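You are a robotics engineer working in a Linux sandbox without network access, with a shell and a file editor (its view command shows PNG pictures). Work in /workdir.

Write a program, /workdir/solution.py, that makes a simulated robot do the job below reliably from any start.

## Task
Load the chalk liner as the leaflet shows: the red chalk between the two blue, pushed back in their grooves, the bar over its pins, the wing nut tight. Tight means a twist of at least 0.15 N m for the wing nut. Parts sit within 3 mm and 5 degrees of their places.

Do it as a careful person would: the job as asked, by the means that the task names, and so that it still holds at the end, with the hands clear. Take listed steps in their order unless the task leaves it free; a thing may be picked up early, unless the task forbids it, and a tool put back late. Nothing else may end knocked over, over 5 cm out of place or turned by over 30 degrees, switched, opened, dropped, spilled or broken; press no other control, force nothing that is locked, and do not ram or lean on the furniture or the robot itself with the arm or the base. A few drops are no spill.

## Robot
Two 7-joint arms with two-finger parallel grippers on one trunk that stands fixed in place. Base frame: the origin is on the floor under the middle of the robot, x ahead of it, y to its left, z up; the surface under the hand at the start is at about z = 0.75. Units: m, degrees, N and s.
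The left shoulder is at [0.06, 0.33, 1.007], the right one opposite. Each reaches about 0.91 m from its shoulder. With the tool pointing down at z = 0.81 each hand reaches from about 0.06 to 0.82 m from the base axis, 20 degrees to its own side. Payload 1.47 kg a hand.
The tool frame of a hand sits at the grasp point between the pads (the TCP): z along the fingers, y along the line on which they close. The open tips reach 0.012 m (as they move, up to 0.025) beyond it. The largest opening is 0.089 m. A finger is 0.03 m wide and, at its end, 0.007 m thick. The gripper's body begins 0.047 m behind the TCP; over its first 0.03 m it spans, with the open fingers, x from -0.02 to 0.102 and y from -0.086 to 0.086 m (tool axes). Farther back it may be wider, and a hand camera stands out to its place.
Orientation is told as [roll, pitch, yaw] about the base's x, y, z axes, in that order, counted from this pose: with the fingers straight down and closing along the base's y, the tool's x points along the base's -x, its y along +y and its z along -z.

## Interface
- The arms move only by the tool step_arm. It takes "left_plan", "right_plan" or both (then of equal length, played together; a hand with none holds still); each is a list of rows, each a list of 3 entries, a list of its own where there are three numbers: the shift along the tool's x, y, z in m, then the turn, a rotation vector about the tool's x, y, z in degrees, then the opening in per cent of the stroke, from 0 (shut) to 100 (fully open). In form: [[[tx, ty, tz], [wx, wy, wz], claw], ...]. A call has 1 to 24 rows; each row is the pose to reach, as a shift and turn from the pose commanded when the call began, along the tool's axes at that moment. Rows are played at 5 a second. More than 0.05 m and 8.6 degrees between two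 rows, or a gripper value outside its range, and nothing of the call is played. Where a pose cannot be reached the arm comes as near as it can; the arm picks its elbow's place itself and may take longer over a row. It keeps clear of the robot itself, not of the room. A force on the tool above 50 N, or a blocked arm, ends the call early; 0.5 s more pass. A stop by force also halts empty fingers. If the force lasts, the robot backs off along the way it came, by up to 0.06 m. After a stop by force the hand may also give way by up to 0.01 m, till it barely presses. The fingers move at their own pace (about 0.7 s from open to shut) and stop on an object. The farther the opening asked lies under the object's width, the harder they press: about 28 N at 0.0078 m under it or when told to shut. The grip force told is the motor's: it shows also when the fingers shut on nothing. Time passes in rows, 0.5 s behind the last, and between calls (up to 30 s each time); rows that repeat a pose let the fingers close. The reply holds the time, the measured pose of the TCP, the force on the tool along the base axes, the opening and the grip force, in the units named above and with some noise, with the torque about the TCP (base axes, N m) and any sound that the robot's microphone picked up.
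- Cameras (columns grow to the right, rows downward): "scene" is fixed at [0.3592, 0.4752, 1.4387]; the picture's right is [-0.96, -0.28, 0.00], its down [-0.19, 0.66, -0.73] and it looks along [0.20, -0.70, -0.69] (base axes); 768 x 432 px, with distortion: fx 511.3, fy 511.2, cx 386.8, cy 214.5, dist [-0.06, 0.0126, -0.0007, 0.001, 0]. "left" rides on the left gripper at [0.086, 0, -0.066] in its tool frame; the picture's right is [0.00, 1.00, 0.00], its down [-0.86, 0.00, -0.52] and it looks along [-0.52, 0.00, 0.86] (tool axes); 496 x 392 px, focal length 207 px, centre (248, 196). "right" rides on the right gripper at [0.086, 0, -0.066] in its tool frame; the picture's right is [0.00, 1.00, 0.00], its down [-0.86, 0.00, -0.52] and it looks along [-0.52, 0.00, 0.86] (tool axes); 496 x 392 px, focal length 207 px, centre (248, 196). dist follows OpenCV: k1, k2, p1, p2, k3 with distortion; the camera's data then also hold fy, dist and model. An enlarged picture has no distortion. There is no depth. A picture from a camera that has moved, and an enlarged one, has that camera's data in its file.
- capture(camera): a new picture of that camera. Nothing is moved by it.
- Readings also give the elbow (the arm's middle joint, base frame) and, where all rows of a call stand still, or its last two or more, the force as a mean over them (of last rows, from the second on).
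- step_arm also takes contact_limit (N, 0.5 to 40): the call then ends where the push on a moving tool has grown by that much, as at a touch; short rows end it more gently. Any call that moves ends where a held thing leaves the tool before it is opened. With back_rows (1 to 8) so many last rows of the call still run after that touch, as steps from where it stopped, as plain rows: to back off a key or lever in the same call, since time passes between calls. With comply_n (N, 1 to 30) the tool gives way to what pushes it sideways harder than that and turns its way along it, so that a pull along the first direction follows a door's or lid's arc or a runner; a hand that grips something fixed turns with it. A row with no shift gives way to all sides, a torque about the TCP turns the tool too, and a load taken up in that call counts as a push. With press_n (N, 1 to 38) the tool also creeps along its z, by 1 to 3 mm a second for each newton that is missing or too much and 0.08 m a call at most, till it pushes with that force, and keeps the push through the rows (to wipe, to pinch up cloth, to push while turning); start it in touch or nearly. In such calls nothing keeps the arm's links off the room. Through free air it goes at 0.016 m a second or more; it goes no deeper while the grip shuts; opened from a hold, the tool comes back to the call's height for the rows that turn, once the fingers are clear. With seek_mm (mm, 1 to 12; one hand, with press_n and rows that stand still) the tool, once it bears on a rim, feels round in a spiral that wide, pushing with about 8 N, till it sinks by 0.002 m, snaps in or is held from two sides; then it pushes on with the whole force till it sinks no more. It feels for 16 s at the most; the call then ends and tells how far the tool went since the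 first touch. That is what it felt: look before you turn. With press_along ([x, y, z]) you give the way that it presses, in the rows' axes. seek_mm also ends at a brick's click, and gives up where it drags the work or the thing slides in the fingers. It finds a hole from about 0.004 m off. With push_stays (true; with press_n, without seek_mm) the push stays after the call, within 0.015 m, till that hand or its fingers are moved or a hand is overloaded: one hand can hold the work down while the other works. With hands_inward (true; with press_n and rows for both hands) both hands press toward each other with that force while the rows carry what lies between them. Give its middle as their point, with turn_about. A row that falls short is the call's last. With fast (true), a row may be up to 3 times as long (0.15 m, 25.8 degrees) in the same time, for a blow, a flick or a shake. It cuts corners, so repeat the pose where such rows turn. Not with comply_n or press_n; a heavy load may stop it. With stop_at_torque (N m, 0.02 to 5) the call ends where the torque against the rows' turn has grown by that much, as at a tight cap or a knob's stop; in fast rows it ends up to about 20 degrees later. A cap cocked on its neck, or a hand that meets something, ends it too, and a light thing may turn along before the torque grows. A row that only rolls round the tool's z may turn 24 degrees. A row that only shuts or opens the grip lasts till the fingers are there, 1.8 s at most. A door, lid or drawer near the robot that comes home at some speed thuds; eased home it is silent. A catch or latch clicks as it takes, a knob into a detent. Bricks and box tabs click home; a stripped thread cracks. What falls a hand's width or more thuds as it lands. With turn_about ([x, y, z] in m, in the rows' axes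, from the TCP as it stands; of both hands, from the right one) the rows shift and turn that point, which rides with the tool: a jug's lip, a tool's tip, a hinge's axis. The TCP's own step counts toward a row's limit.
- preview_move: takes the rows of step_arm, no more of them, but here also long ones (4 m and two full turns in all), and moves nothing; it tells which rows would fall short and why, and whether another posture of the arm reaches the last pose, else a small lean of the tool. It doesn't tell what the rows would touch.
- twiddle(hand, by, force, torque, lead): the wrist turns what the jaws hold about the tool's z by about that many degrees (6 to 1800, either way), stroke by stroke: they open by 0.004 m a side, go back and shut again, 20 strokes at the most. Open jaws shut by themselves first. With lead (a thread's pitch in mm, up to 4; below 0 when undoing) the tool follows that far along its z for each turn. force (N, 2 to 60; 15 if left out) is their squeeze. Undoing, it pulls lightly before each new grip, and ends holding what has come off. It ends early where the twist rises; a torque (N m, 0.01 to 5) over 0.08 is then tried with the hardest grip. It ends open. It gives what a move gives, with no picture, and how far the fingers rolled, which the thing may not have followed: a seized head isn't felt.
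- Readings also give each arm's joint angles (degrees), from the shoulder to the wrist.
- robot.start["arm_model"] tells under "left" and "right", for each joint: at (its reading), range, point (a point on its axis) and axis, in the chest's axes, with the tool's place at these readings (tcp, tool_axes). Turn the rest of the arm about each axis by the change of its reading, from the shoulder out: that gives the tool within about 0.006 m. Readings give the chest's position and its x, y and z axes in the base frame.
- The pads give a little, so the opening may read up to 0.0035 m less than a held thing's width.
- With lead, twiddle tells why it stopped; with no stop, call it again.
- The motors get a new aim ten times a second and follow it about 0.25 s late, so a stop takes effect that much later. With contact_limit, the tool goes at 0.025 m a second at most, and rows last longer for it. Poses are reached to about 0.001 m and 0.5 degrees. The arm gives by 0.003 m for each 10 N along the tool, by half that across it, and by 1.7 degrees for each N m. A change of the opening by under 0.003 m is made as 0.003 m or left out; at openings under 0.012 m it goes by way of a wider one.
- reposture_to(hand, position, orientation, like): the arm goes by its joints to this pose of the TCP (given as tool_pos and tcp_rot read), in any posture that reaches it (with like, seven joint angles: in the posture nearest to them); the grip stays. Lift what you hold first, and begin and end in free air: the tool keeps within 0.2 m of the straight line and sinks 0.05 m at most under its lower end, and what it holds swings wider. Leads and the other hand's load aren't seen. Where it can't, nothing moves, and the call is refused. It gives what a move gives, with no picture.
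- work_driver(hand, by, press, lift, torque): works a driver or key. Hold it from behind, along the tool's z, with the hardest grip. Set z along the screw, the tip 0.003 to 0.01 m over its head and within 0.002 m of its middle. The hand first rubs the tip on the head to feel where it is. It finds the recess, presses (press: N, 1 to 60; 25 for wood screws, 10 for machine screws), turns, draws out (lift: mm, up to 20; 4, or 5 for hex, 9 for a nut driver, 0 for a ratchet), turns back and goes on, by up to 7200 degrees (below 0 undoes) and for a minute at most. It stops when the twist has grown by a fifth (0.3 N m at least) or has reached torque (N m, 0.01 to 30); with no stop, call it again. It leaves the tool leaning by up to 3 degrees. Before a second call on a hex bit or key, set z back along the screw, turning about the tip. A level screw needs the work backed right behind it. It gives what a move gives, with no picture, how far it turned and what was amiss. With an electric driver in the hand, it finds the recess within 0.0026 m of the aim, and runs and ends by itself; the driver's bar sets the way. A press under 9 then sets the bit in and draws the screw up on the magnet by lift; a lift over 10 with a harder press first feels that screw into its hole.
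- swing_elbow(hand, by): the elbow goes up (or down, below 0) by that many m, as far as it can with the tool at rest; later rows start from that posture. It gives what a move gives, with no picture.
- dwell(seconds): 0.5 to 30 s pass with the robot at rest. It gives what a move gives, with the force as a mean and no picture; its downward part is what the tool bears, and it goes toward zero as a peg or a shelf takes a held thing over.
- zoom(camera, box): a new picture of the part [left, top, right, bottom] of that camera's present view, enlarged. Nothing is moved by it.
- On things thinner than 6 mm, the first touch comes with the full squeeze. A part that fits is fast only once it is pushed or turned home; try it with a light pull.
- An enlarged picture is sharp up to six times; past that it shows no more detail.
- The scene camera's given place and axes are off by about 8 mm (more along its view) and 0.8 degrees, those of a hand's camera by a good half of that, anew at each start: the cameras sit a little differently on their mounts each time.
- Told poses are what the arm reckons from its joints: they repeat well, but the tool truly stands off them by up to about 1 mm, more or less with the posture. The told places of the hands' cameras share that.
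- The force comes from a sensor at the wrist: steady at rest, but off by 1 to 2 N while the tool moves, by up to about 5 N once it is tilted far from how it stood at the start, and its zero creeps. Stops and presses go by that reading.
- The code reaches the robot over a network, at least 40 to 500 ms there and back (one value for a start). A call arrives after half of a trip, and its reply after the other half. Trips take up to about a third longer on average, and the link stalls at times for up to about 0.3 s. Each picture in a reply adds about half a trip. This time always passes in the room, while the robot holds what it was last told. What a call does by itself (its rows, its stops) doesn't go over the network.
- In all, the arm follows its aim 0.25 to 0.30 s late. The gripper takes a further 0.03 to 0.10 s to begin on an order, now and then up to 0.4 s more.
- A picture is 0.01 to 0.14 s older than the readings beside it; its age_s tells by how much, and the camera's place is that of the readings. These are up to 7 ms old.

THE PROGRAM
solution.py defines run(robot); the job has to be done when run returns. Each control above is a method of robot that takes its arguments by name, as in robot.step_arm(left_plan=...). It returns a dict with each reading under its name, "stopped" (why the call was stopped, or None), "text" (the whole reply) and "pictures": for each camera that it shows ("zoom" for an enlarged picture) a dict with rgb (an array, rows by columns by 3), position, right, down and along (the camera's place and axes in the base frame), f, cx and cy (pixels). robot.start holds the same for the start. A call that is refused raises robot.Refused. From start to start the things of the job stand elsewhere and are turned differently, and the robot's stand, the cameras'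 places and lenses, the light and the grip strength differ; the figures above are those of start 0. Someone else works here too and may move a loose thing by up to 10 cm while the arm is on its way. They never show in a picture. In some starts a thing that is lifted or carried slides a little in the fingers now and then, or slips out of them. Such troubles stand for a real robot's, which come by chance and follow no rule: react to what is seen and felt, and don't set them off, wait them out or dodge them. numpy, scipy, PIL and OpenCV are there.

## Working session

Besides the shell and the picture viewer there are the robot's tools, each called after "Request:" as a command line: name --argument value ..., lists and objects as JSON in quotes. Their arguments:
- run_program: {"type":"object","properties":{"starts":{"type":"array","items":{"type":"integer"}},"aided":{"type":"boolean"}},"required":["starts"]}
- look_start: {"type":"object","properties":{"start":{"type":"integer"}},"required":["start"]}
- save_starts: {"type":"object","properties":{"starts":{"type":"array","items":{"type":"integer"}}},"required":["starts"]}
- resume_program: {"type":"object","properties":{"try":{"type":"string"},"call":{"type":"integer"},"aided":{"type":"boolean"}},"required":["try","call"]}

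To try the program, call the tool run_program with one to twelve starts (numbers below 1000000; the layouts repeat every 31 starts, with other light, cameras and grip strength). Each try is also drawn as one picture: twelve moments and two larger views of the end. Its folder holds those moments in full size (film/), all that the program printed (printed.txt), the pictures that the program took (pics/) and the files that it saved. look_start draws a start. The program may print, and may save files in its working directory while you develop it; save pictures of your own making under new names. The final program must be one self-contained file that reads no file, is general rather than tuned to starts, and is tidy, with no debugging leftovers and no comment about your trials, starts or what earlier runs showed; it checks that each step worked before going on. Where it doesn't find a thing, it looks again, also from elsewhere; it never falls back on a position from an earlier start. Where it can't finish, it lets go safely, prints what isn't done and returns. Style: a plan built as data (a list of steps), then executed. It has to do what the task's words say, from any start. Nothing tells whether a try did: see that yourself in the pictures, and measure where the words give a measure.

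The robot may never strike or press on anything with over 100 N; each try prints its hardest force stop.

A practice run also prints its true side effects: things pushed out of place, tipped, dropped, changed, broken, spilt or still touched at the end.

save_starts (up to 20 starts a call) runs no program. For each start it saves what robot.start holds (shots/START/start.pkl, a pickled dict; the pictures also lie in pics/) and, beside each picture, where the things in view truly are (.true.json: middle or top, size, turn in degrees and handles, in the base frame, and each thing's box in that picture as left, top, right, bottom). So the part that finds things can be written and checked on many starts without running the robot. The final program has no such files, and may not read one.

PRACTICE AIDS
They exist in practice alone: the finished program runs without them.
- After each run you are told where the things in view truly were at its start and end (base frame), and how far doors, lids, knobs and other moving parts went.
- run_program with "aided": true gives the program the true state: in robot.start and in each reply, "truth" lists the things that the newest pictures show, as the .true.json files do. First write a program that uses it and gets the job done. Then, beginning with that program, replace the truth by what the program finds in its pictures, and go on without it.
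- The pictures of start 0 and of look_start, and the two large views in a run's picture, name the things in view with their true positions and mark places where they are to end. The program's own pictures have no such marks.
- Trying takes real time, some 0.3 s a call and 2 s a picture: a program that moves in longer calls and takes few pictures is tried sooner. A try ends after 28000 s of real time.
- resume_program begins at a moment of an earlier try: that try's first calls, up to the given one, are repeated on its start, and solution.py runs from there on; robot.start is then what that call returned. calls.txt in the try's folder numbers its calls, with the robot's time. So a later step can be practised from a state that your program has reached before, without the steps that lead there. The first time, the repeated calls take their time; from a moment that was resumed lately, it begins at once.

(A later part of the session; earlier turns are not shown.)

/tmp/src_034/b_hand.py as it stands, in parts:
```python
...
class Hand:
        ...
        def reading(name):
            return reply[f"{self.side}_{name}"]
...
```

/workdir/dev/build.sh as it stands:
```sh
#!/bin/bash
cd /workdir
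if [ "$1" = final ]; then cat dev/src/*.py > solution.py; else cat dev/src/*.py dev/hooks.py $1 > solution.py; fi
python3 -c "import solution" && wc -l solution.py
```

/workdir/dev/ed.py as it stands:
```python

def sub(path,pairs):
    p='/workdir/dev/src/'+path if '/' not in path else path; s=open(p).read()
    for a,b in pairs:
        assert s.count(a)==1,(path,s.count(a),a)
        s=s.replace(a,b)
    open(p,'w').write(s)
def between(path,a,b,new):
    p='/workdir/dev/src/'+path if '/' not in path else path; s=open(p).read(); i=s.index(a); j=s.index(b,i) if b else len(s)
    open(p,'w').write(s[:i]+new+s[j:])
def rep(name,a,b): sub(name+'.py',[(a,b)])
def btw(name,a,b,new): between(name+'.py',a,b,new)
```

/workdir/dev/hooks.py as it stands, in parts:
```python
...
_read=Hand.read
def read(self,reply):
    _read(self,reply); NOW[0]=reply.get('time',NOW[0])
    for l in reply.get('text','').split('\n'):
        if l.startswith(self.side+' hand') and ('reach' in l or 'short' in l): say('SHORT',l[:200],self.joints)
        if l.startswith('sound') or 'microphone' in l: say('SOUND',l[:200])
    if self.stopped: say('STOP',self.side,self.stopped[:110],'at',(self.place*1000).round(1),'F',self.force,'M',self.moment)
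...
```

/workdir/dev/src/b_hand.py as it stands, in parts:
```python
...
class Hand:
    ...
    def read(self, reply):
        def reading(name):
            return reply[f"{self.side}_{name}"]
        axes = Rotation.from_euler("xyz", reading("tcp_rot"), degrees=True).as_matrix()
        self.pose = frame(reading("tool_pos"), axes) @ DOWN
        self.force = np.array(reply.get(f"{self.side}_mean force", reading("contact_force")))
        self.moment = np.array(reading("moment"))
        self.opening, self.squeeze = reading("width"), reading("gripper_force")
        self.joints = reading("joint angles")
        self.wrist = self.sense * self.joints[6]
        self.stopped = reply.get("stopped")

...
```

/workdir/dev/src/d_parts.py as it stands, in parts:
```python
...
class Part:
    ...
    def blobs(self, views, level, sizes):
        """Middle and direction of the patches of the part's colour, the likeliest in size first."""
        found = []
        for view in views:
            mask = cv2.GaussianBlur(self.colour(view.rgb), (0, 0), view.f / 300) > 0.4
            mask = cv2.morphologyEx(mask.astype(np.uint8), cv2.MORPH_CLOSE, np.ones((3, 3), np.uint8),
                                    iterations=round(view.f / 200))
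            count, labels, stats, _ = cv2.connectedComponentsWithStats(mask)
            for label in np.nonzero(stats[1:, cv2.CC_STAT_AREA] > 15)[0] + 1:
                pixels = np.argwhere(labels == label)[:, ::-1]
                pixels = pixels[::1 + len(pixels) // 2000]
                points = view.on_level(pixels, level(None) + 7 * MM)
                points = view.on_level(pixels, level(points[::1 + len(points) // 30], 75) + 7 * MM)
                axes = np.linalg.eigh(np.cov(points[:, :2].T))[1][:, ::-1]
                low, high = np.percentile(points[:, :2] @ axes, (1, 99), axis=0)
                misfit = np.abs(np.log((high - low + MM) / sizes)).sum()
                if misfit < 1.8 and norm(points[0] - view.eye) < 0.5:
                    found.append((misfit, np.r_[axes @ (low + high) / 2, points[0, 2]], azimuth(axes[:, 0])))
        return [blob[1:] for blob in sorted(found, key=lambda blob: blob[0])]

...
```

```bash
cd /workdir; python3 - <<'E'
import sys; sys.path.insert(0,'dev')
from ed import *
rep('b_hand','''        self.moment = np.array(reading("moment"))\n''','')
rep('d_parts','count, labels, stats, _ =','_, labels, stats, _ =')
s=open('dev/hooks.py').read()
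s=s.replace("_read(self,reply); NOW[0]","_read(self,reply); self.moment=np.array(reply[self.side+'_moment']); NOW[0]")
open('dev/hooks.py','w').write(s)
E
dev/build.sh
```

```text
2037 solution.py
```

Request:
run_program --starts '[10,11,12,13,15,19,20]'

```text
start 10: the program ran to its end; ended at 602 s after 432 calls; force stops 0; side effects: none; picture: runs/035_start10/film.png
truly, at the start (base frame, m): blue chalk middle [0.626, -0.285, 0.775], turned -90.0 degrees; red chalk middle [0.581, -0.285, 0.775], turned -90.0 degrees; blue chalk middle [0.671, -0.285, 0.775], turned -90.0 degrees; clamp bar middle [0.62, 0.12, 0.774], turned 180.0 degrees; wing nut middle [0.715, 0.12, 0.771], turned -90.0 degrees; liner holder middle [0.625, -0.058, 0.781], turned 180.0 degrees; liner parts board middle [0.645, -0.08, 0.764], turned -90.0 degrees; stationery drawer middle [0.414, 0.0, 0.637], slid to 0.0 (shut 0.0, open 0.27); index card middle [0.71, 0.32, 0.751], turned -87.0 degrees
truly, at the end (base frame, m): blue chalk middle [0.673, -0.14, 0.778], turned 92.0 degrees; red chalk middle [0.639, -0.14, 0.778], turned 92.0 degrees; blue chalk middle [0.604, -0.142, 0.778], turned 92.0 degrees; clamp bar middle [0.637, -0.101, 0.787], turned -178.0 degrees; wing nut middle [0.637, -0.091, 0.8], turned 38.0 degrees; manila folder cover middle [0.776, -0.571, 0.759], turned to -0.0 degrees (shut 0.0, open 182.0); white-clipped folder cover middle [0.789, -0.558, 0.766], turned to -0.0 degrees (shut 0.0, open 182.0); navy folder cover middle [0.777, -0.598, 0.754], turned to -0.0 degrees (shut 0.0, open 182.0); navy folder middle [0.782, -0.585, 0.752], turned -97.0 degrees; white-clipped folder middle [0.795, -0.545, 0.763], turned -98.0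 degrees
truly, parts that move: stationery drawer slides from 0 (shut) to 270 (open) mm: 0 at the start, 0 to 0 on the way, 0 at the end; manila folder cover turns from 0 (shut) to 182 (open) degrees: -0 at the start, -0 to -0 on the way, -0 at the end; white-clipped folder cover turns from 0 (shut) to 182 (open) degrees: -0 at the start, -0 to -0 on the way, -0 at the end; navy folder cover turns from 0 (shut) to 182 (open) degrees: -0 at the start, -0 to -0 on the way, -0 at the end
.1]   on_holder wing nut [ 0.55  0.05 -0.85] 40.7
[ 572.1]   on_stud #100 True score 0.64 n 190 0.8 0.5 1.3 0.2 -0.7 -137.1 h 0.50 holder 642.7 -78.6 764.0 -0.3 -0.1 -1.3
[ 578.8] STOP right stopped in row 2 (right hand): the torque grew by the amount asked; the commanded pose is now the measured one at [645.3 -89.9 825.6] F [-1.6 -1.4  2.7] M [ 0.04  0.02 -0.06]
[ 578.8]   spin 157 {'press_n': 28, 'stop_at_torque': 0.3} wrist -7 -> -4 moved [ 0.5  0.  -0.3] z 825.6 F [-1.6 -1.4  2.7] M [ 0.04  0.02 -0.06] w 2.7
[ 578.8]     ease z 825.6 F [-1.6 -1.4  2.7] M [ 0.04  0.02 -0.06]
done: the wing nut tight
[ 582.6] == check_all ()
[ 582.6]   on_holder blue chalk [-0.26 -0.52 -0.39] 0.4
[ 585.4]   see holder #101 score 0.69 n 319 moved [-2.2  0.4 -0.3] at 635.8 -78.9 763.7 -0.3 0.1 2.8
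[ 585.4]   see blue chalk #101 True score 0.89 n 65 moved [ 0.2 -0.3  0. ] at 603.9 -143.3 778.7 -0.0 -0.0 -87.6
[ 585.4]   on_holder blue chalk [-0.04 -0.83 -0.37] 0.4
[ 585.4]   on_holder red chalk [-0.27 -0.42 -0.56] 0.6
[ 586.8]   see holder #102 score 0.79 n 370 moved [-0.1  0.1  0.1] at 635.7 -78.8 763.7 -0.3 0.0 2.8
[ 586.8]   see red chalk #102 True score 0.86 n 76 moved [-0.  -0.1  0.3] at 638.5 -141.2 778.7 0.0 0.0 -87.2
[ 586.8]   on_holder red chalk [-0.29 -0.47 -0.29] 0.3
[ 586.8]   on_holder blue chalk [ 0.17 -0.75 -0.58] 0.9
[ 588.1]   see holder #103 score 0.79 n 364 moved [ 0.  -0.1 -0. ] at 635.8 -78.9 763.7 -0.2 0.1 2.8
[ 588.1]   see blue chalk #103 True score 0.82 n 76 moved [-0.1 -0.3  0.3] at 673.8 -140.1 778.7 -0.0 -0.0 -87.9
[ 588.1]   on_holder blue chalk [ 0.01 -1.04 -0.24] 0.7
[ 588.1]   on_holder bar [ 0.16 -0.22  0.08] 0.4
[ 589.5]   see holder #104 score 0.79 n 368 moved [ 0.1 -0.2  0.1] at 635.9 -79.1 763.8 -0.4 0.1 2.8
[ 589.5]   see bar #104 True score 0.81 n 176 moved [-0.2  0.3 -0.1] at 637.0 -101.3 787.9 0.1 0.3 2.3
[ 589.5]   on_holder bar [0.01 0.09 0.01] 0.7
[ 589.5]   on_holder wing nut [ 0.32 -0.   -0.9 ] 39.6
[ 591.7]   see holder #105 score 0.78 n 348 moved [ 0.3 -0.3 -0.2] at 636.1 -79.4 763.6 -0.2 0.2 2.7
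[ 591.7]   on_holder wing nut [ 0.32 -0.   -0.9 ] 39.6
[ 591.7]   on_stud #106 True score 0.64 n 212 0.4 0.3 1.9 1.9 -0.8 -143.3 h 1.01 holder 636.1 -79.4 763.6 -0.2 0.2 2.7
[ 591.7]   on_holder wing nut [ 0.   -0.    1.01] 36.7
done: every part seen in its place
[ 591.7] == hands_clear ()
[ 601.9]   reposture right [-32.0, -9.7, 7.9, 120.6, 1.4, 69.0, -114.8] -> [-111.9, 48.8, 112.2, 117.2, -44.1, 87.2, -77.4]
done: the hands clear

start 11: the program ran to its end; ended at 619 s after 437 calls; force stops 0; side effects: none; picture: runs/035_start11/film.png
truly, at the start (base frame, m): blue chalk middle [0.676, -0.335, 0.775], turned -90.0 degrees; red chalk middle [0.631, -0.335, 0.775], turned -90.0 degrees; blue chalk middle [0.721, -0.335, 0.775], turned -90.0 degrees; clamp bar middle [0.67, 0.07, 0.774], turned 180.0 degrees; wing nut middle [0.765, 0.07, 0.771], turned -90.0 degrees
truly, at the end (base frame, m): blue chalk middle [0.659, -0.187, 0.778], turned 92.0 degrees; red chalk middle [0.694, -0.186, 0.778], turned 92.0 degrees; blue chalk middle [0.729, -0.185, 0.778], turned 92.0 degrees; clamp bar middle [0.693, -0.146, 0.787], turned -179.0 degrees; wing nut middle [0.692, -0.137, 0.8], turned 114.0 degrees
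truly, parts that move: stationery drawer slides from 0 (shut) to 270 (open) mm: 0 at the start, 0 to 0 on the way, 0 at the end; white-clipped folder cover turns from 0 (shut) to 182 (open) degrees: -0 at the start, -0 to -0 on the way, -0 at the end; manila folder cover turns from 0 (shut) to 182 (open) degrees: -0 at the start, -0 to -0 on the way, -0 at the end; navy folder cover turns from 0 (shut) to 182 (open) degrees: -0 at the start, -0 to -0 on the way, -0 at the end
der wing nut [ 0.83  0.87 -0.75] 56.3
[ 589.1]   on_stud #104 True score 0.63 n 190 -0.6 1.0 1.4 -0.7 0.3 -58.3 h 0.34 holder 697.1 -122.8 763.7 -0.1 -0.2 -1.4
[ 595.9] STOP right stopped in row 3 (right hand): the torque grew by the amount asked; the commanded pose is now the measured one at [ 699.2 -134.3  825.2] F [-1.9 -1.7  2.4] M [-0.03  0.02 -0.03]
[ 595.9]   spin 180 {'press_n': 28, 'stop_at_torque': 0.3} wrist -90 -> -84 moved [ 1.5  0.9 -0.2] z 825.2 F [-1.9 -1.7  2.4] M [-0.03  0.02 -0.03] w 2.8
[ 595.9]     ease z 825.2 F [-1.9 -1.7  2.4] M [-0.03  0.02 -0.03]
done: the wing nut tight
[ 599.7] == check_all ()
[ 599.7]   on_holder blue chalk [-0.01 -0.48 -0.56] 0.4
[ 602.0]   see holder #105 score 0.70 n 289 moved [-0.7  0.3 -0.2] at 692.8 -124.5 763.5 -0.3 0.0 1.6
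[ 602.0]   see blue chalk #105 True score 0.78 n 74 moved [ 0.2 -0.1  0.2] at 659.7 -188.0 778.5 -0.0 -0.0 -88.3
[ 602.0]   on_holder blue chalk [ 0.2  -0.6  -0.32] 0.3
[ 602.0]   on_holder red chalk [-0.31 -0.66 -0.18] 0.3
[ 603.4]   see holder #106 score 0.70 n 297 moved [0.2 0.2 0. ] at 693.0 -124.3 763.5 -0.4 -0.1 1.6
[ 603.4]   see red chalk #106 True score 0.90 n 76 moved [ 0.2  0.3 -0.2] at 694.7 -186.6 778.5 0.0 0.0 -88.2
[ 603.4]   on_holder red chalk [-0.11 -0.37 -0.41] 0.4
[ 603.4]   on_holder blue chalk [-0.21 -1.26  0.23] 0.7
[ 604.7]   see holder #107 score 0.70 n 302 moved [-0.1  0.1  0. ] at 692.9 -124.3 763.6 -0.4 -0.1 1.6
[ 604.7]   see blue chalk #107 True score 0.91 n 65 moved [ 1.   0.3 -0.7] at 730.4 -186.2 778.6 0.0 0.0 -89.6
[ 604.7]   on_holder blue chalk [ 0.77 -1.02 -0.49] 1.3
[ 604.7]   on_holder bar [-0.52  0.02  0.01] 0.3
[ 606.0]   see holder #108 score 0.71 n 299 moved [ 0.3 -0.2 -0. ] at 693.3 -124.5 763.6 -0.4 -0.1 1.6
[ 606.0]   see bar #108 True score 0.87 n 175 moved [ 0.9 -0.1 -0. ] at 694.2 -146.9 787.7 0.1 -0.1 0.9
[ 606.0]   on_holder bar [ 0.37 -0.08 -0.01] 0.9
[ 606.0]   on_holder wing nut [ 0.29  0.1  -0.46] 63.9
[ 608.2]   see holder #109 score 0.66 n 326 moved [-0.3 -0.1 -0.1] at 692.9 -124.5 763.4 -0.3 0.1 1.6
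[ 608.2]   on_holder wing nut [ 0.29  0.1  -0.46] 63.9
[ 608.2]   on_stud #110 True score 0.65 n 215 -0.1 0.6 2.4 0.7 0.6 -67.7 h 1.28 holder 692.9 -124.5 763.4 -0.3 0.1 1.6
[ 608.2]   on_holder wing nut [0.   0.   1.28] 67.7
done: every part seen in its place
[ 608.2] == hands_clear ()
[ 619.3]   reposture right [-38.2, -10.1, 13.7, 120.7, 2.5, 69.0, -115.6] -> [-112.0, 49.0, 112.5, 117.5, -44.3, 87.0, -77.0]
done: the hands clear

start 12: the program ran to its end; ended at 547 s after 414 calls; force stops 0; side effects: none; picture: runs/035_start12/film.png
truly, at the start (base frame, m): blue chalk middle [0.676, -0.235, 0.775], turned -90.0 degrees; red chalk middle [0.631, -0.235, 0.775], turned -90.0 degrees; blue chalk middle [0.721, -0.235, 0.775], turned -90.0 degrees; clamp bar middle [0.67, 0.17, 0.774], turned 180.0 degrees; wing nut middle [0.765, 0.17, 0.771], turned -90.0 degrees
truly, at the end (base frame, m): blue chalk middle [0.647, -0.082, 0.778], turned 92.0 degrees; red chalk middle [0.682, -0.081, 0.778], turned 92.0 degrees; blue chalk middle [0.717, -0.08, 0.778], turned 92.0 degrees; clamp bar middle [0.681, -0.041, 0.787], turned -178.0 degrees; wing nut middle [0.681, -0.032, 0.8], turned 127.0 degrees; cleaning drawer middle [0.463, -0.75, 0.637], slid to 0.0 (shut 0.0, open 0.27)
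truly, parts that move: cleaning drawer slides from 0 (shut) to 270 (open) mm: 0 at the start, 0 to 0 on the way, 0 at the end; stationery drawer slides from 0 (shut) to 270 (open) mm: 0 at the start, 0 to 0 on the way, 0 at the end; white-clipped folder cover turns from 0 (shut) to 182 (open) degrees: -0 at the start, -0 to -0 on the way, -0 at the end; manila folder cover turns from 0 (shut) to 182 (open) degrees: -0 at the start, -0 to -0 on the way, -0 at the end; navy folder cover turns from 0 (shut) to 182 (open) degrees: -0 at the start, -0 to -0 on the way, -0 at the end
-1.7
[ 522.1]   on_holder wing nut [-0.2   0.92 -1.21] 46.2
[ 522.1]   on_stud #92 True score 0.62 n 145 -0.7 0.8 1.6 0.5 0.1 -46.3 h 0.65 holder 678.3 -20.7 764.0 -0.3 -0.2 -1.7
[ 528.1] STOP right stopped in row 3 (right hand): the torque grew by the amount asked; the commanded pose is now the measured one at [681.  -32.4 825.4] F [-1.3  0.3  1.5] M [ 0.   -0.02 -0.02]
[ 528.1]   spin 180 {'press_n': 28, 'stop_at_torque': 0.3} wrist -98 -> -92 moved [0.8 0.3 0.1] z 825.4 F [-1.3  0.3  1.5] M [ 0.   -0.02 -0.02] w 2.9
[ 528.1]     ease z 825.4 F [-1.3  0.3  1.5] M [ 0.   -0.02 -0.02]
done: the wing nut tight
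[ 530.1] == check_all ()
[ 530.1]   on_holder blue chalk [-0.26 -0.78 -0.5 ] 0.6
[ 532.4]   see holder #93 score 0.65 n 335 moved [-2.   0.5 -0.2] at 679.3 -19.1 763.9 -0.3 -0.3 1.8
[ 532.4]   see blue chalk #93 True score 0.78 n 65 moved [-0.3 -0.   0.4] at 645.6 -82.9 778.9 -0.0 -0.0 -87.5
[ 532.4]   on_holder blue chalk [-0.56 -0.81 -0.12] 0.8
[ 532.4]   on_holder red chalk [-0.26 -0.24 -0.23] 0.4
[ 533.6]   see holder #94 score 0.71 n 339 moved [ 0.2  0.1 -0. ] at 679.5 -19.0 763.9 -0.3 -0.4 1.8
[ 533.6]   see red chalk #94 True score 0.84 n 75 moved [ 0.6  0.  -0.1] at 681.7 -81.1 778.9 0.0 0.0 -87.8
[ 533.6]   on_holder red chalk [ 0.36 -0.23 -0.32] 0.5
[ 533.6]   on_holder blue chalk [-0.09 -0.91 -0.27] 0.4
[ 534.7]   see holder #95 score 0.72 n 341 moved [-0.   0.1 -0. ] at 679.5 -18.9 763.8 -0.2 -0.4 1.8
[ 534.7]   see blue chalk #95 True score 0.85 n 69 moved [ 0.3  0.2 -0.2] at 716.6 -80.4 778.8 -0.0 -0.0 -87.2
[ 534.7]   on_holder blue chalk [ 0.25 -0.69 -0.52] 1.1
[ 534.7]   on_holder bar [0.54 0.41 0.16] 0.2
[ 535.9]   see holder #96 score 0.72 n 339 moved [ 0.1 -0.1 -0. ] at 679.6 -19.0 763.8 -0.2 -0.4 1.8
[ 535.9]   see bar #96 True score 0.77 n 173 moved [-0.2 -0.6 -0.2] at 680.4 -41.6 787.9 0.2 -0.1 2.4
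[ 535.9]   on_holder bar [ 0.3  -0.2  -0.05] 0.8
[ 535.9]   on_holder wing nut [ 0.39  0.43 -2.05] 52.0
[ 537.1]   see holder #97 score 0.67 n 391 moved [ 0.3 -0.2 -0.1] at 679.9 -19.2 763.7 -0.1 -0.4 1.8
[ 537.1]   on_holder wing nut [ 0.39  0.43 -2.05] 52.0
[ 537.1]   on_stud #98 True score 0.61 n 213 -0.2 0.7 2.9 0.1 0.2 -54.9 h 1.57 holder 679.9 -19.2 763.7 -0.1 -0.4 1.8
[ 537.1]   on_holder wing nut [ 0.   -0.    1.57] 54.9
done: every part seen in its place
[ 537.1] == hands_clear ()
[ 546.8]   reposture right [-24.8, -10.1, 1.1, 121.0, 0.4, 68.9, -114.0] -> [-111.9, 48.9, 112.4, 117.6, -44.4, 87.0, -77.2]
done: the hands clear

start 13: the program ran to its end; ended at 580 s after 436 calls; force stops 0; side effects: none; picture: runs/035_start13/film.png
truly, at the start (base frame, m): blue chalk middle [0.676, -0.185, 0.775], turned -90.0 degrees; red chalk middle [0.631, -0.185, 0.775], turned -90.0 degrees; blue chalk middle [0.721, -0.185, 0.775], turned -90.0 degrees; clamp bar middle [0.67, 0.22, 0.774], turned 180.0 degrees; wing nut middle [0.765, 0.22, 0.771], turned -90.0 degrees; liner holder middle [0.675, 0.042, 0.781], turned 180.0 degrees; liner parts board middle [0.695, 0.02, 0.764], turned -90.0 degrees; stationery drawer middle [0.464, 0.1, 0.637], slid to 0.0 (shut 0.0, open 0.27)
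truly, at the end (base frame, m): blue chalk middle [0.645, -0.039, 0.778], turned 96.0 degrees; red chalk middle [0.68, -0.036, 0.778], turned 95.0 degrees; blue chalk middle [0.715, -0.033, 0.778], turned 95.0 degrees; clamp bar middle [0.676, 0.003, 0.787], turned -175.0 degrees; wing nut middle [0.675, 0.013, 0.8], turned 39.0 degrees; index card middle [0.76, 0.42, 0.751], turned -87.0 degrees; cleaning drawer middle [0.463, -0.7, 0.637], slid to 0.0 (shut 0.0, open 0.27)
truly, parts that move: stationery drawer slides from 0 (shut) to 270 (open) mm: 0 at the start, 0 to 0 on the way, 0 at the end; cleaning drawer slides from 0 (shut) to 270 (open) mm: 0 at the start, 0 to 0 on the way, 0 at the end; white-clipped folder cover turns from 0 (shut) to 182 (open) degrees: -0 at the start, -0 to -0 on the way, -0 at the end; manila folder cover turns from 0 (shut) to 182 (open) degrees: -0 at the start, -0 to -0 on the way, -0 at the end; navy folder cover turns from 0 (shut) to 182 (open) degrees: -0 at the start, -0 to -0 on the way, -0 at the end
.2 -0.1 0.1 0.7
[ 550.6]   on_holder wing nut [-0.24  0.33 -0.35] 43.5
[ 550.6]   on_stud #97 True score 0.70 n 145 0.7 0.8 1.3 -0.0 0.1 -137.4 h 0.29 holder 673.6 23.7 763.2 -0.1 0.1 0.7
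[ 557.5] STOP right stopped in row 3 (right hand): the torque grew by the amount asked; the commanded pose is now the measured one at [676.7  11.3 824.9] F [-0.1 -1.5  1.4] M [ 0.07  0.08 -0.1 ]
[ 557.5]   spin 153 {'press_n': 28, 'stop_at_torque': 0.3} wrist -3 -> 1 moved [ 1.5 -0.7 -0.1] z 824.9 F [-0.1 -1.5  1.4] M [ 0.07  0.08 -0.1 ] w 2.7
[ 557.5]     ease z 824.9 F [-0.1 -1.5  1.4] M [ 0.07  0.08 -0.1 ]
done: the wing nut tight
[ 559.6] == check_all ()
[ 559.6]   on_holder blue chalk [-0.07 -0.3   0.11] 0.8
[ 563.1]   see holder #98 score 0.73 n 371 moved [-2.7  1.2 -0.1] at 673.7 25.8 763.1 -0.1 0.1 5.5
[ 563.1]   see blue chalk #98 True score 0.93 n 65 moved [ 0.3 -0.1 -0.3] at 645.0 -39.6 778.1 -0.0 0.0 95.9
[ 563.1]   on_holder blue chalk [ 0.21 -0.41 -0.2 ] 0.5
[ 563.1]   on_holder red chalk [ 0.34 -0.42 -0.03] 0.4
[ 565.1]   see holder #99 score 0.80 n 360 moved [-0.3  0.1 -0. ] at 673.4 25.8 763.1 -0.1 0.1 5.5
[ 565.1]   see red chalk #99 True score 0.85 n 73 moved [-0.2  0.1 -0.1] at 679.5 -36.1 778.1 0.0 0.0 -84.2
[ 565.1]   on_holder red chalk [ 0.16 -0.25 -0.12] 0.3
[ 565.1]   on_holder blue chalk [ 0.37 -0.38 -0.18] 0.2
[ 566.2]   see holder #100 score 0.81 n 386 moved [ 0.1  0.  -0. ] at 673.5 25.9 763.1 -0.1 0.1 5.5
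[ 566.2]   see blue chalk #100 True score 0.93 n 76 moved [-0.3  0.   0.2] at 714.4 -32.8 778.1 -0.0 -0.0 -84.6
[ 566.2]   on_holder blue chalk [ 0.08 -0.32 -0.03] 0.1
[ 566.2]   on_holder bar [ 0.17 -0.47  0.09] 0.7
[ 567.5]   see holder #101 score 0.80 n 384 moved [ 0.2 -0.1 -0.1] at 673.7 25.8 763.0 0.0 0.0 5.5
[ 567.5]   see bar #101 True score 0.83 n 177 moved [ 0.2  0.4 -0.1] at 676.3 3.3 786.9 0.1 0.1 5.4
[ 567.5]   on_holder bar [ 0.37 -0.11 -0.04] 0.2
[ 567.5]   on_holder wing nut [ 0.35  0.33 -2.5 ] 37.7
[ 568.8]   see holder #102 score 0.78 n 419 moved [ 0.3 -0.2 -0. ] at 674.0 25.6 763.0 0.1 -0.0 5.4
[ 568.8]   on_holder wing nut [ 0.35  0.33 -2.5 ] 37.7
[ 568.8]   on_stud #103 True score 0.71 n 212 0.1 0.3 1.3 1.5 0.1 -145.3 h 0.88 holder 674.0 25.6 763.0 0.1 -0.0 5.4
[ 568.8]   on_holder wing nut [ 0.   -0.    0.88] 34.7
done: every part seen in its place
[ 568.8] == hands_clear ()
[ 579.8]   reposture right [-37.8, -9.9, 13.3, 120.6, 2.7, 69.3, -115.8] -> [-112.2, 48.8, 112.5, 117.7, -44.3, 87.0, -77.1]
done: the hands clear

start 15: the program ran to its end; ended at 558 s after 432 calls; force stops 0; side effects: none; picture: runs/035_start15/film.png
truly, at the start (base frame, m): blue chalk middle [0.676, -0.185, 0.775], turned -90.0 degrees; red chalk middle [0.631, -0.185, 0.775], turned -90.0 degrees; blue chalk middle [0.721, -0.185, 0.775], turned -90.0 degrees; clamp bar middle [0.67, 0.22, 0.774], turned 180.0 degrees; wing nut middle [0.765, 0.22, 0.771], turned -90.0 degrees; liner holder middle [0.675, 0.042, 0.781], turned 180.0 degrees
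truly, at the end (base frame, m): blue chalk middle [0.65, -0.032, 0.778], turned 90.0 degrees; red chalk middle [0.685, -0.032, 0.778], turned 90.0 degrees; blue chalk middle [0.719, -0.032, 0.778], turned 90.0 degrees; clamp bar middle [0.684, 0.007, 0.787], turned -179.0 degrees; wing nut middle [0.685, 0.017, 0.8], turned 48.0 degrees; index card middle [0.76, 0.42, 0.751], turned -87.0 degrees; cleaning drawer middle [0.463, -0.7, 0.637], slid to 0.0 (shut 0.0, open 0.27)
truly, parts that move: cleaning drawer slides from 0 (shut) to 270 (open) mm: 0 at the start, 0 to 0 on the way, 0 at the end; stationery drawer slides from 0 (shut) to 270 (open) mm: 0 at the start, 0 to 0 on the way, 0 at the end; white-clipped folder cover turns from 0 (shut) to 182 (open) degrees: -0 at the start, -0 to -0 on the way, -0 at the end; manila folder cover turns from 0 (shut) to 182 (open) degrees: -0 at the start, -0 to -0 on the way, -0 at the end; navy folder cover turns from 0 (shut) to 182 (open) degrees: -0 at the start, -0 to -0 on the way, -0 at the end
763.8 -0.3 -0.0 -2.6
[ 533.7]   on_holder wing nut [0.   0.   0.23] 53.7
[ 533.7]   on_stud #93 True score 0.67 n 189 0.5 0.8 1.7 0.4 0.1 -126.3 h 0.79 holder 683.2 30.0 763.8 -0.3 -0.0 -2.6
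[ 538.7] STOP left stopped in row 2 (left hand): the torque grew by the amount asked; the commanded pose is now the measured one at [683.5  16.3 827.5] F [-1.4  1.6  2.6] M [-0.06  0.12 -0.06]
[ 538.7]   spin 180 {'press_n': 28, 'stop_at_torque': 0.3} wrist -90 -> -87 moved [ 0.3  0.2 -0.2] z 827.5 F [-1.4  1.6  2.6] M [-0.06  0.12 -0.06] w 3.2
[ 538.7]     ease z 827.5 F [-1.4  1.6  2.6] M [-0.06  0.12 -0.06]
done: the wing nut tight
[ 540.7] == check_all ()
[ 540.7]   on_holder blue chalk [-0.26 -0.62  0.03] 0.3
[ 543.0]   see holder #94 score 0.75 n 299 moved [-0.4  0.  -0.3] at 684.1 29.4 763.5 -0.3 0.2 -0.1
[ 543.0]   see blue chalk #94 True score 0.91 n 66 moved [ 0.  -0.2 -0.4] at 648.8 -33.3 778.5 0.0 0.0 -90.2
[ 543.0]   on_holder blue chalk [-0.23 -0.79 -0.4 ] 0.3
[ 543.0]   on_holder red chalk [-0.41 -0.09 -0.05] 0.2
[ 544.7]   see holder #95 score 0.79 n 314 moved [ 0.   0.4 -0.1] at 684.1 29.8 763.5 -0.2 0.2 -0.0
[ 544.7]   see red chalk #95 True score 0.67 n 80 moved [ 0.1  0.1 -0.2] at 683.8 -32.2 778.4 0.0 0.0 -90.5
[ 544.7]   on_holder red chalk [-0.3   0.04 -0.21] 0.5
[ 544.7]   on_holder blue chalk [-0.22 -0.54  0.2 ] 0.6
[ 545.8]   see holder #96 score 0.79 n 331 moved [ 0.  -0.3 -0. ] at 684.1 29.5 763.5 -0.2 0.2 -0.1
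[ 545.8]   see blue chalk #96 True score 0.88 n 79 moved [-0.  -0.  -0.3] at 718.9 -33.1 778.5 -0.0 0.0 89.3
[ 545.8]   on_holder blue chalk [-0.25 -0.58 -0.06] 0.6
[ 545.8]   on_holder bar [0.61 0.37 0.07] 0.8
[ 547.0]   see holder #97 score 0.79 n 327 moved [-0.1  0.3  0. ] at 684.0 29.8 763.5 -0.2 0.2 -0.1
[ 547.0]   see bar #97 True score 0.79 n 174 moved [-0.7 -0.7  0. ] at 684.0 7.0 787.7 0.1 0.1 0.3
[ 547.0]   on_holder bar [-0.08 -0.34  0.1 ] 0.5
[ 547.0]   on_holder wing nut [ 0.5  -0.19  0.8 ] 50.6
[ 548.9]   see holder #98 score 0.75 n 333 moved [ 0.2 -0.3  0.1] at 684.2 29.5 763.7 -0.4 0.2 -0.0
[ 548.9]   on_holder wing nut [ 0.5  -0.19  0.8 ] 50.6
[ 548.9]   on_stud #99 True score 0.63 n 212 0.2 0.1 1.5 1.7 0.4 -132.8 h 1.14 holder 684.2 29.5 763.7 -0.4 0.2 -0.0
[ 548.9]   on_holder wing nut [ 0.   -0.    1.14] 47.2
done: every part seen in its place
[ 548.9] == hands_clear ()
[ 558.2]   reposture left [-56.9, -11.2, 30.8, 120.4, 6.2, 69.5, -118.9] -> [-112.1, 48.3, 112.3, 117.3, -43.9, 87.1, -77.4]
done: the hands clear

start 19: the program ran to its end; ended at 902 s after 503 calls; force stops 0; side effects: none; picture: runs/035_start19/film.png
truly, at the start (base frame, m): blue chalk middle [0.626, -0.235, 0.775], turned -90.0 degrees; red chalk middle [0.581, -0.235, 0.775], turned -90.0 degrees; blue chalk middle [0.671, -0.235, 0.775], turned -90.0 degrees; clamp bar middle [0.62, 0.17, 0.774], turned 180.0 degrees; wing nut middle [0.715, 0.17, 0.771], turned -90.0 degrees; liner holder middle [0.625, -0.008, 0.781], turned 180.0 degrees; liner parts board middle [0.645, -0.03, 0.764], turned -90.0 degrees; stationery drawer middle [0.414, 0.05, 0.637], slid to 0.0 (shut 0.0, open 0.27); index card middle [0.71, 0.37, 0.751], turned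 -87.0 degrees
truly, at the end (base frame, m): red chalk middle [0.581, -0.235, 0.775], turned -90.0 degrees; blue chalk middle [0.467, 0.032, 0.755], turned 53.0 degrees; clamp bar middle [0.62, 0.17, 0.774], turned 180.0 degrees; index card middle [0.71, 0.37, 0.751], turned -87.0 degrees; manila folder cover middle [0.776, -0.521, 0.759], turned to -0.0 degrees (shut 0.0, open 182.0); navy folder cover middle [0.777, -0.548, 0.754], turned to -0.0 degrees (shut 0.0, open 182.0); white-clipped folder cover middle [0.789, -0.508, 0.766], turned to -0.0 degrees (shut 0.0, open 182.0); navy folder middle [0.782, -0.535, 0.752], turned -97.0 degrees; white-clipped folder middle [0.795, -0.495, 0.763], turned -98.0 degrees; rubber stamp middle [0.81, 0.38, 0.789], turned -85.0 degrees; cleaning drawer middle [0.413, -0.75, 0.637], slid to 0.0 (shut 0.0, open 0.27)
truly, parts that move: stationery drawer slides from 0 (shut) to 270 (open) mm: 0 at the start, 0 to 0 on the way, 0 at the end; manila folder cover turns from 0 (shut) to 182 (open) degrees: -0 at the start, -0 to -0 on the way, -0 at the end; white-clipped folder cover turns from 0 (shut) to 182 (open) degrees: -0 at the start, -0 to -0 on the way, -0 at the end; navy folder cover turns from 0 (shut) to 182 (open) degrees: -0 at the start, -0 to -0 on the way, -0 at the end; cleaning drawer slides from 0 (shut) to 270 (open) mm: 0 at the start, 0 to 0 on the way, 0 at the end
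-0.81  0.  ] held 28.0 0.0 21.8 -180.0 -0.0 -0.7 [-40.  70.  94. 117. -71.  85. -24.]
[ 772.4]   see blue chalk #168 True score 0.86 n 136 moved [-0.1 -0.  -0. ] at 465.4 33.0 755.7 0.4 0.2 -125.8
[ 775.5]   see blue chalk #169 True score 0.86 n 133 moved [-0.  -0.1  0.1] at 465.4 32.9 755.8 0.5 0.3 -125.9
[ 778.6]   held #170 27.3 -0.3 21.1 -180.0 0.4 0.7 score ['0.82', '0.81'] w 10.0 [-35.  76.  87. 115. -78.  81. -48.]
  setback: the holder is no longer where it was
[ 788.5] == make_safe ()
[ 797.6] STOP left stopped in row 14 (left hand): the force on the tool changed by as much as was asked; the commanded pose now l at [450.1   9.8 777.5] F [-0.4 -0.4  0.6] M [ 0.03 -0.02 -0.01]
[ 800.3] == ready_holder ()
[ 803.5]   confirm holder #172 False best 0.40 536.7 2.4 763.3 0.3 -1.2 -36.8
[ 811.8]   confirm holder #174 False best 0.35 538.2 3.6 763.1 0.8 -1.0 -35.6
[ 814.6]   confirm holder #175 False best 0.36 534.6 8.3 763.4 0.5 0.0 -39.5
[ 820.5]   confirm holder #177 False best 0.36 537.3 3.9 763.1 0.8 -0.2 -35.4
[ 823.2]   confirm holder #178 False best 0.36 537.3 3.9 763.1 0.8 -0.2 -35.4
[ 830.6]   confirm holder #180 False best 0.35 538.3 3.7 763.3 0.3 -0.9 -37.3
[ 833.3]   confirm holder #181 False best 0.36 538.3 3.8 763.2 0.3 -0.9 -37.3
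[ 839.9]   confirm holder #183 False best 0.34 536.6 3.3 763.4 0.7 0.2 -34.9
[ 842.6]   confirm holder #184 False best 0.35 536.6 3.3 763.4 0.7 0.2 -34.8
[ 856.6]   confirm holder #188 False best 0.35 541.4 6.5 763.3 0.1 -0.9 -35.9
[ 859.2]   confirm holder #189 False best 0.36 541.5 6.6 763.3 0.2 -0.9 -35.9
[ 867.2]   confirm holder #191 False best 0.33 534.7 2.4 763.6 -0.4 -0.1 -34.1
[ 870.0]   confirm holder #192 False best 0.36 534.7 2.5 763.6 -0.4 -0.1 -34.0
[ 877.2]   confirm holder #194 False best 0.35 533.8 1.2 763.3 0.1 -0.7 -35.3
[ 879.8]   confirm holder #195 False best 0.36 533.7 1.1 763.3 0.1 -0.6 -35.3
[ 895.1]   confirm holder #197 False best 0.35 544.4 -1.4 763.4 -0.1 -0.5 -33.8
  setback: the holder is nowhere to be seen
[ 895.1] == make_safe ()
[ 895.1] == hands_clear ()
NOT DONE: the holder found and clear; a blue chalk back in the far groove; the red chalk back in the middle groove; a blue chalk back in the near groove; the bar over its pins; the chalks still right back; the wing nut on its thread; the wing nut run half way down; the loose chalks not crept out; the wing nut run down; the chalks right back before they are clamped; the wing nut tight; every part seen in its place; the hands clear

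start 20: the program ran to its end; ended at 627 s after 419 calls; force stops 0; side effects: none; picture: runs/035_start20/film.png
truly, at the start (base frame, m): blue chalk middle [0.626, -0.135, 0.775], turned -90.0 degrees; red chalk middle [0.581, -0.135, 0.775], turned -90.0 degrees; blue chalk middle [0.671, -0.135, 0.775], turned -90.0 degrees; clamp bar middle [0.62, 0.27, 0.774], turned -180.0 degrees; wing nut middle [0.715, 0.27, 0.771], turned -90.0 degrees; liner holder middle [0.625, 0.092, 0.781], turned -180.0 degrees; liner parts board middle [0.645, 0.07, 0.764], turned -90.0 degrees; stationery drawer middle [0.414, 0.15, 0.637], slid to 0.0 (shut 0.0, open 0.27)
truly, at the end (base frame, m): blue chalk middle [0.596, 0.016, 0.778], turned 92.0 degrees; red chalk middle [0.631, 0.017, 0.778], turned 91.0 degrees; blue chalk middle [0.666, 0.018, 0.778], turned 91.0 degrees; clamp bar middle [0.63, 0.057, 0.787], turned -179.0 degrees; wing nut middle [0.63, 0.066, 0.8], turned 38.0 degrees; index card middle [0.71, 0.47, 0.751], turned -87.0 degrees; navy folder cover middle [0.777, -0.448, 0.754], turned to -0.0 degrees (shut 0.0, open 182.0); manila folder cover middle [0.776, -0.42, 0.759], turned to -0.0 degrees (shut 0.0, open 182.0); white-clipped folder cover middle [0.789, -0.407, 0.766], turned to -0.0 degrees (shut 0.0, open 182.0); navy folder middle [0.782, -0.435, 0.752], turned -97.0 degrees; rubber stamp middle [0.81, 0.48, 0.789], turned -85.0 degrees; manila folder middle [0.78, -0.408, 0.757], turned -97.0 degrees; white-clipped folder middle [0.796, -0.395, 0.763], turned -98.0 degrees
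truly, parts that move: stationery drawer slides from 0 (shut) to 270 (open) mm: 0 at the start, 0 to 0 on the way, 0 at the end; cleaning drawer slides from 0 (shut) to 270 (open) mm: 0 at the start, 0 to 0 on the way, 0 at the end; navy folder cover turns from 0 (shut) to 182 (open) degrees: -0 at the start, -0 to -0 on the way, -0 at the end; manila folder cover turns from 0 (shut) to 182 (open) degrees: -0 at the start, -0 to -0 on the way, -0 at the end; white-clipped folder cover turns from 0 (shut) to 182 (open) degrees: -0 at the start, -0 to -0 on the way, -0 at the end
632.9 83.7 764.3 -0.1 0.0 0.9
[ 594.0]   on_holder wing nut [ 0.12  0.04 -1.09] 52.7
[ 594.0]   on_stud #91 True score 0.68 n 145 0.8 0.7 1.5 0.1 -0.1 -128.1 h 0.55 holder 632.9 83.7 764.3 -0.1 0.0 0.9
[ 601.5] STOP right stopped in row 3 (right hand): the torque grew by the amount asked; the commanded pose is now the measured one at [636.   72.1 825.9] F [-0.2 -0.8 -0.1] M [-0.01 -0.04 -0.05]
[ 601.5]   spin 156 {'press_n': 28, 'stop_at_torque': 0.3} wrist -6 -> 8 moved [ 1.5  0.3 -0.3] z 825.9 F [-0.2 -0.8 -0.1] M [-0.01 -0.04 -0.05] w 2.9
[ 601.5]     ease z 825.9 F [-0.2 -0.8 -0.1] M [-0.01 -0.04 -0.05]
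done: the wing nut tight
[ 605.5] == check_all ()
[ 605.5]   on_holder blue chalk [-0.14 -0.57 -0.18] 0.6
[ 608.6]   see holder #92 score 0.81 n 341 moved [ 0.1 -0.6 -0.1] at 629.6 79.0 764.1 -0.3 0.1 1.4
[ 608.6]   see blue chalk #92 True score 0.88 n 66 moved [ 0.1  0.1 -0.3] at 596.1 15.8 779.2 -0.0 0.0 91.2
[ 608.6]   on_holder blue chalk [-0.08 -0.43 -0.45] 0.4
[ 608.6]   on_holder red chalk [ 0.18  0.02 -0.31] 0.4
[ 610.2]   see holder #93 score 0.79 n 358 moved [ 0.1  0.1 -0. ] at 629.6 79.1 764.1 -0.3 0.1 1.5
[ 610.2]   see red chalk #93 True score 0.81 n 77 moved [-0.  -0.2 -0. ] at 631.4 17.1 779.1 0.0 -0.0 91.3
[ 610.2]   on_holder red chalk [ 0.13 -0.18 -0.35] 0.4
[ 610.2]   on_holder blue chalk [ 0.4  -0.61 -0.51] 0.4
[ 611.9]   see holder #94 score 0.80 n 356 moved [-0.2  0.2 -0. ] at 629.5 79.3 764.1 -0.3 0.0 1.5
[ 611.9]   see blue chalk #94 True score 0.86 n 76 moved [-0.2 -0.1  0.3] at 666.3 17.6 779.1 -0.0 0.0 91.3
[ 611.9]   on_holder blue chalk [ 0.21 -0.71 -0.26] 0.3
[ 611.9]   on_holder bar [ 0.53 -0.17 -0.11] 0.2
[ 613.4]   see holder #95 score 0.80 n 362 moved [ 0.2 -0.1 -0. ] at 629.7 79.2 764.1 -0.2 0.1 1.5
[ 613.4]   see bar #95 True score 0.82 n 177 moved [0.  0.4 0.1] at 630.8 57.1 788.2 0.1 0.3 1.2
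[ 613.4]   on_holder bar [ 0.57  0.26 -0.  ] 0.5
[ 613.4]   on_holder wing nut [ 0.41  0.7  -1.14] 37.1
[ 615.8]   see holder #96 score 0.77 n 399 moved [-0.1 -0.2 -0. ] at 629.6 79.0 764.1 -0.2 -0.0 1.4
[ 615.8]   on_holder wing nut [ 0.41  0.7  -1.14] 37.1
[ 615.8]   on_stud #97 True score 0.69 n 214 0.3 0.2 1.4 1.7 0.9 -143.0 h 0.79 holder 629.6 79.0 764.1 -0.2 -0.0 1.4
[ 615.8]   on_holder wing nut [0.   0.   0.79] 37.0
done: every part seen in its place
[ 615.8] == hands_clear ()
[ 626.5]   reposture right [-32.4, -9.7, 8.1, 120.7, 1.7, 68.8, -115.1] -> [-112.1, 48.9, 112.5, 117.5, -44.2, 87.1, -77.2]
done: the hands clear
```

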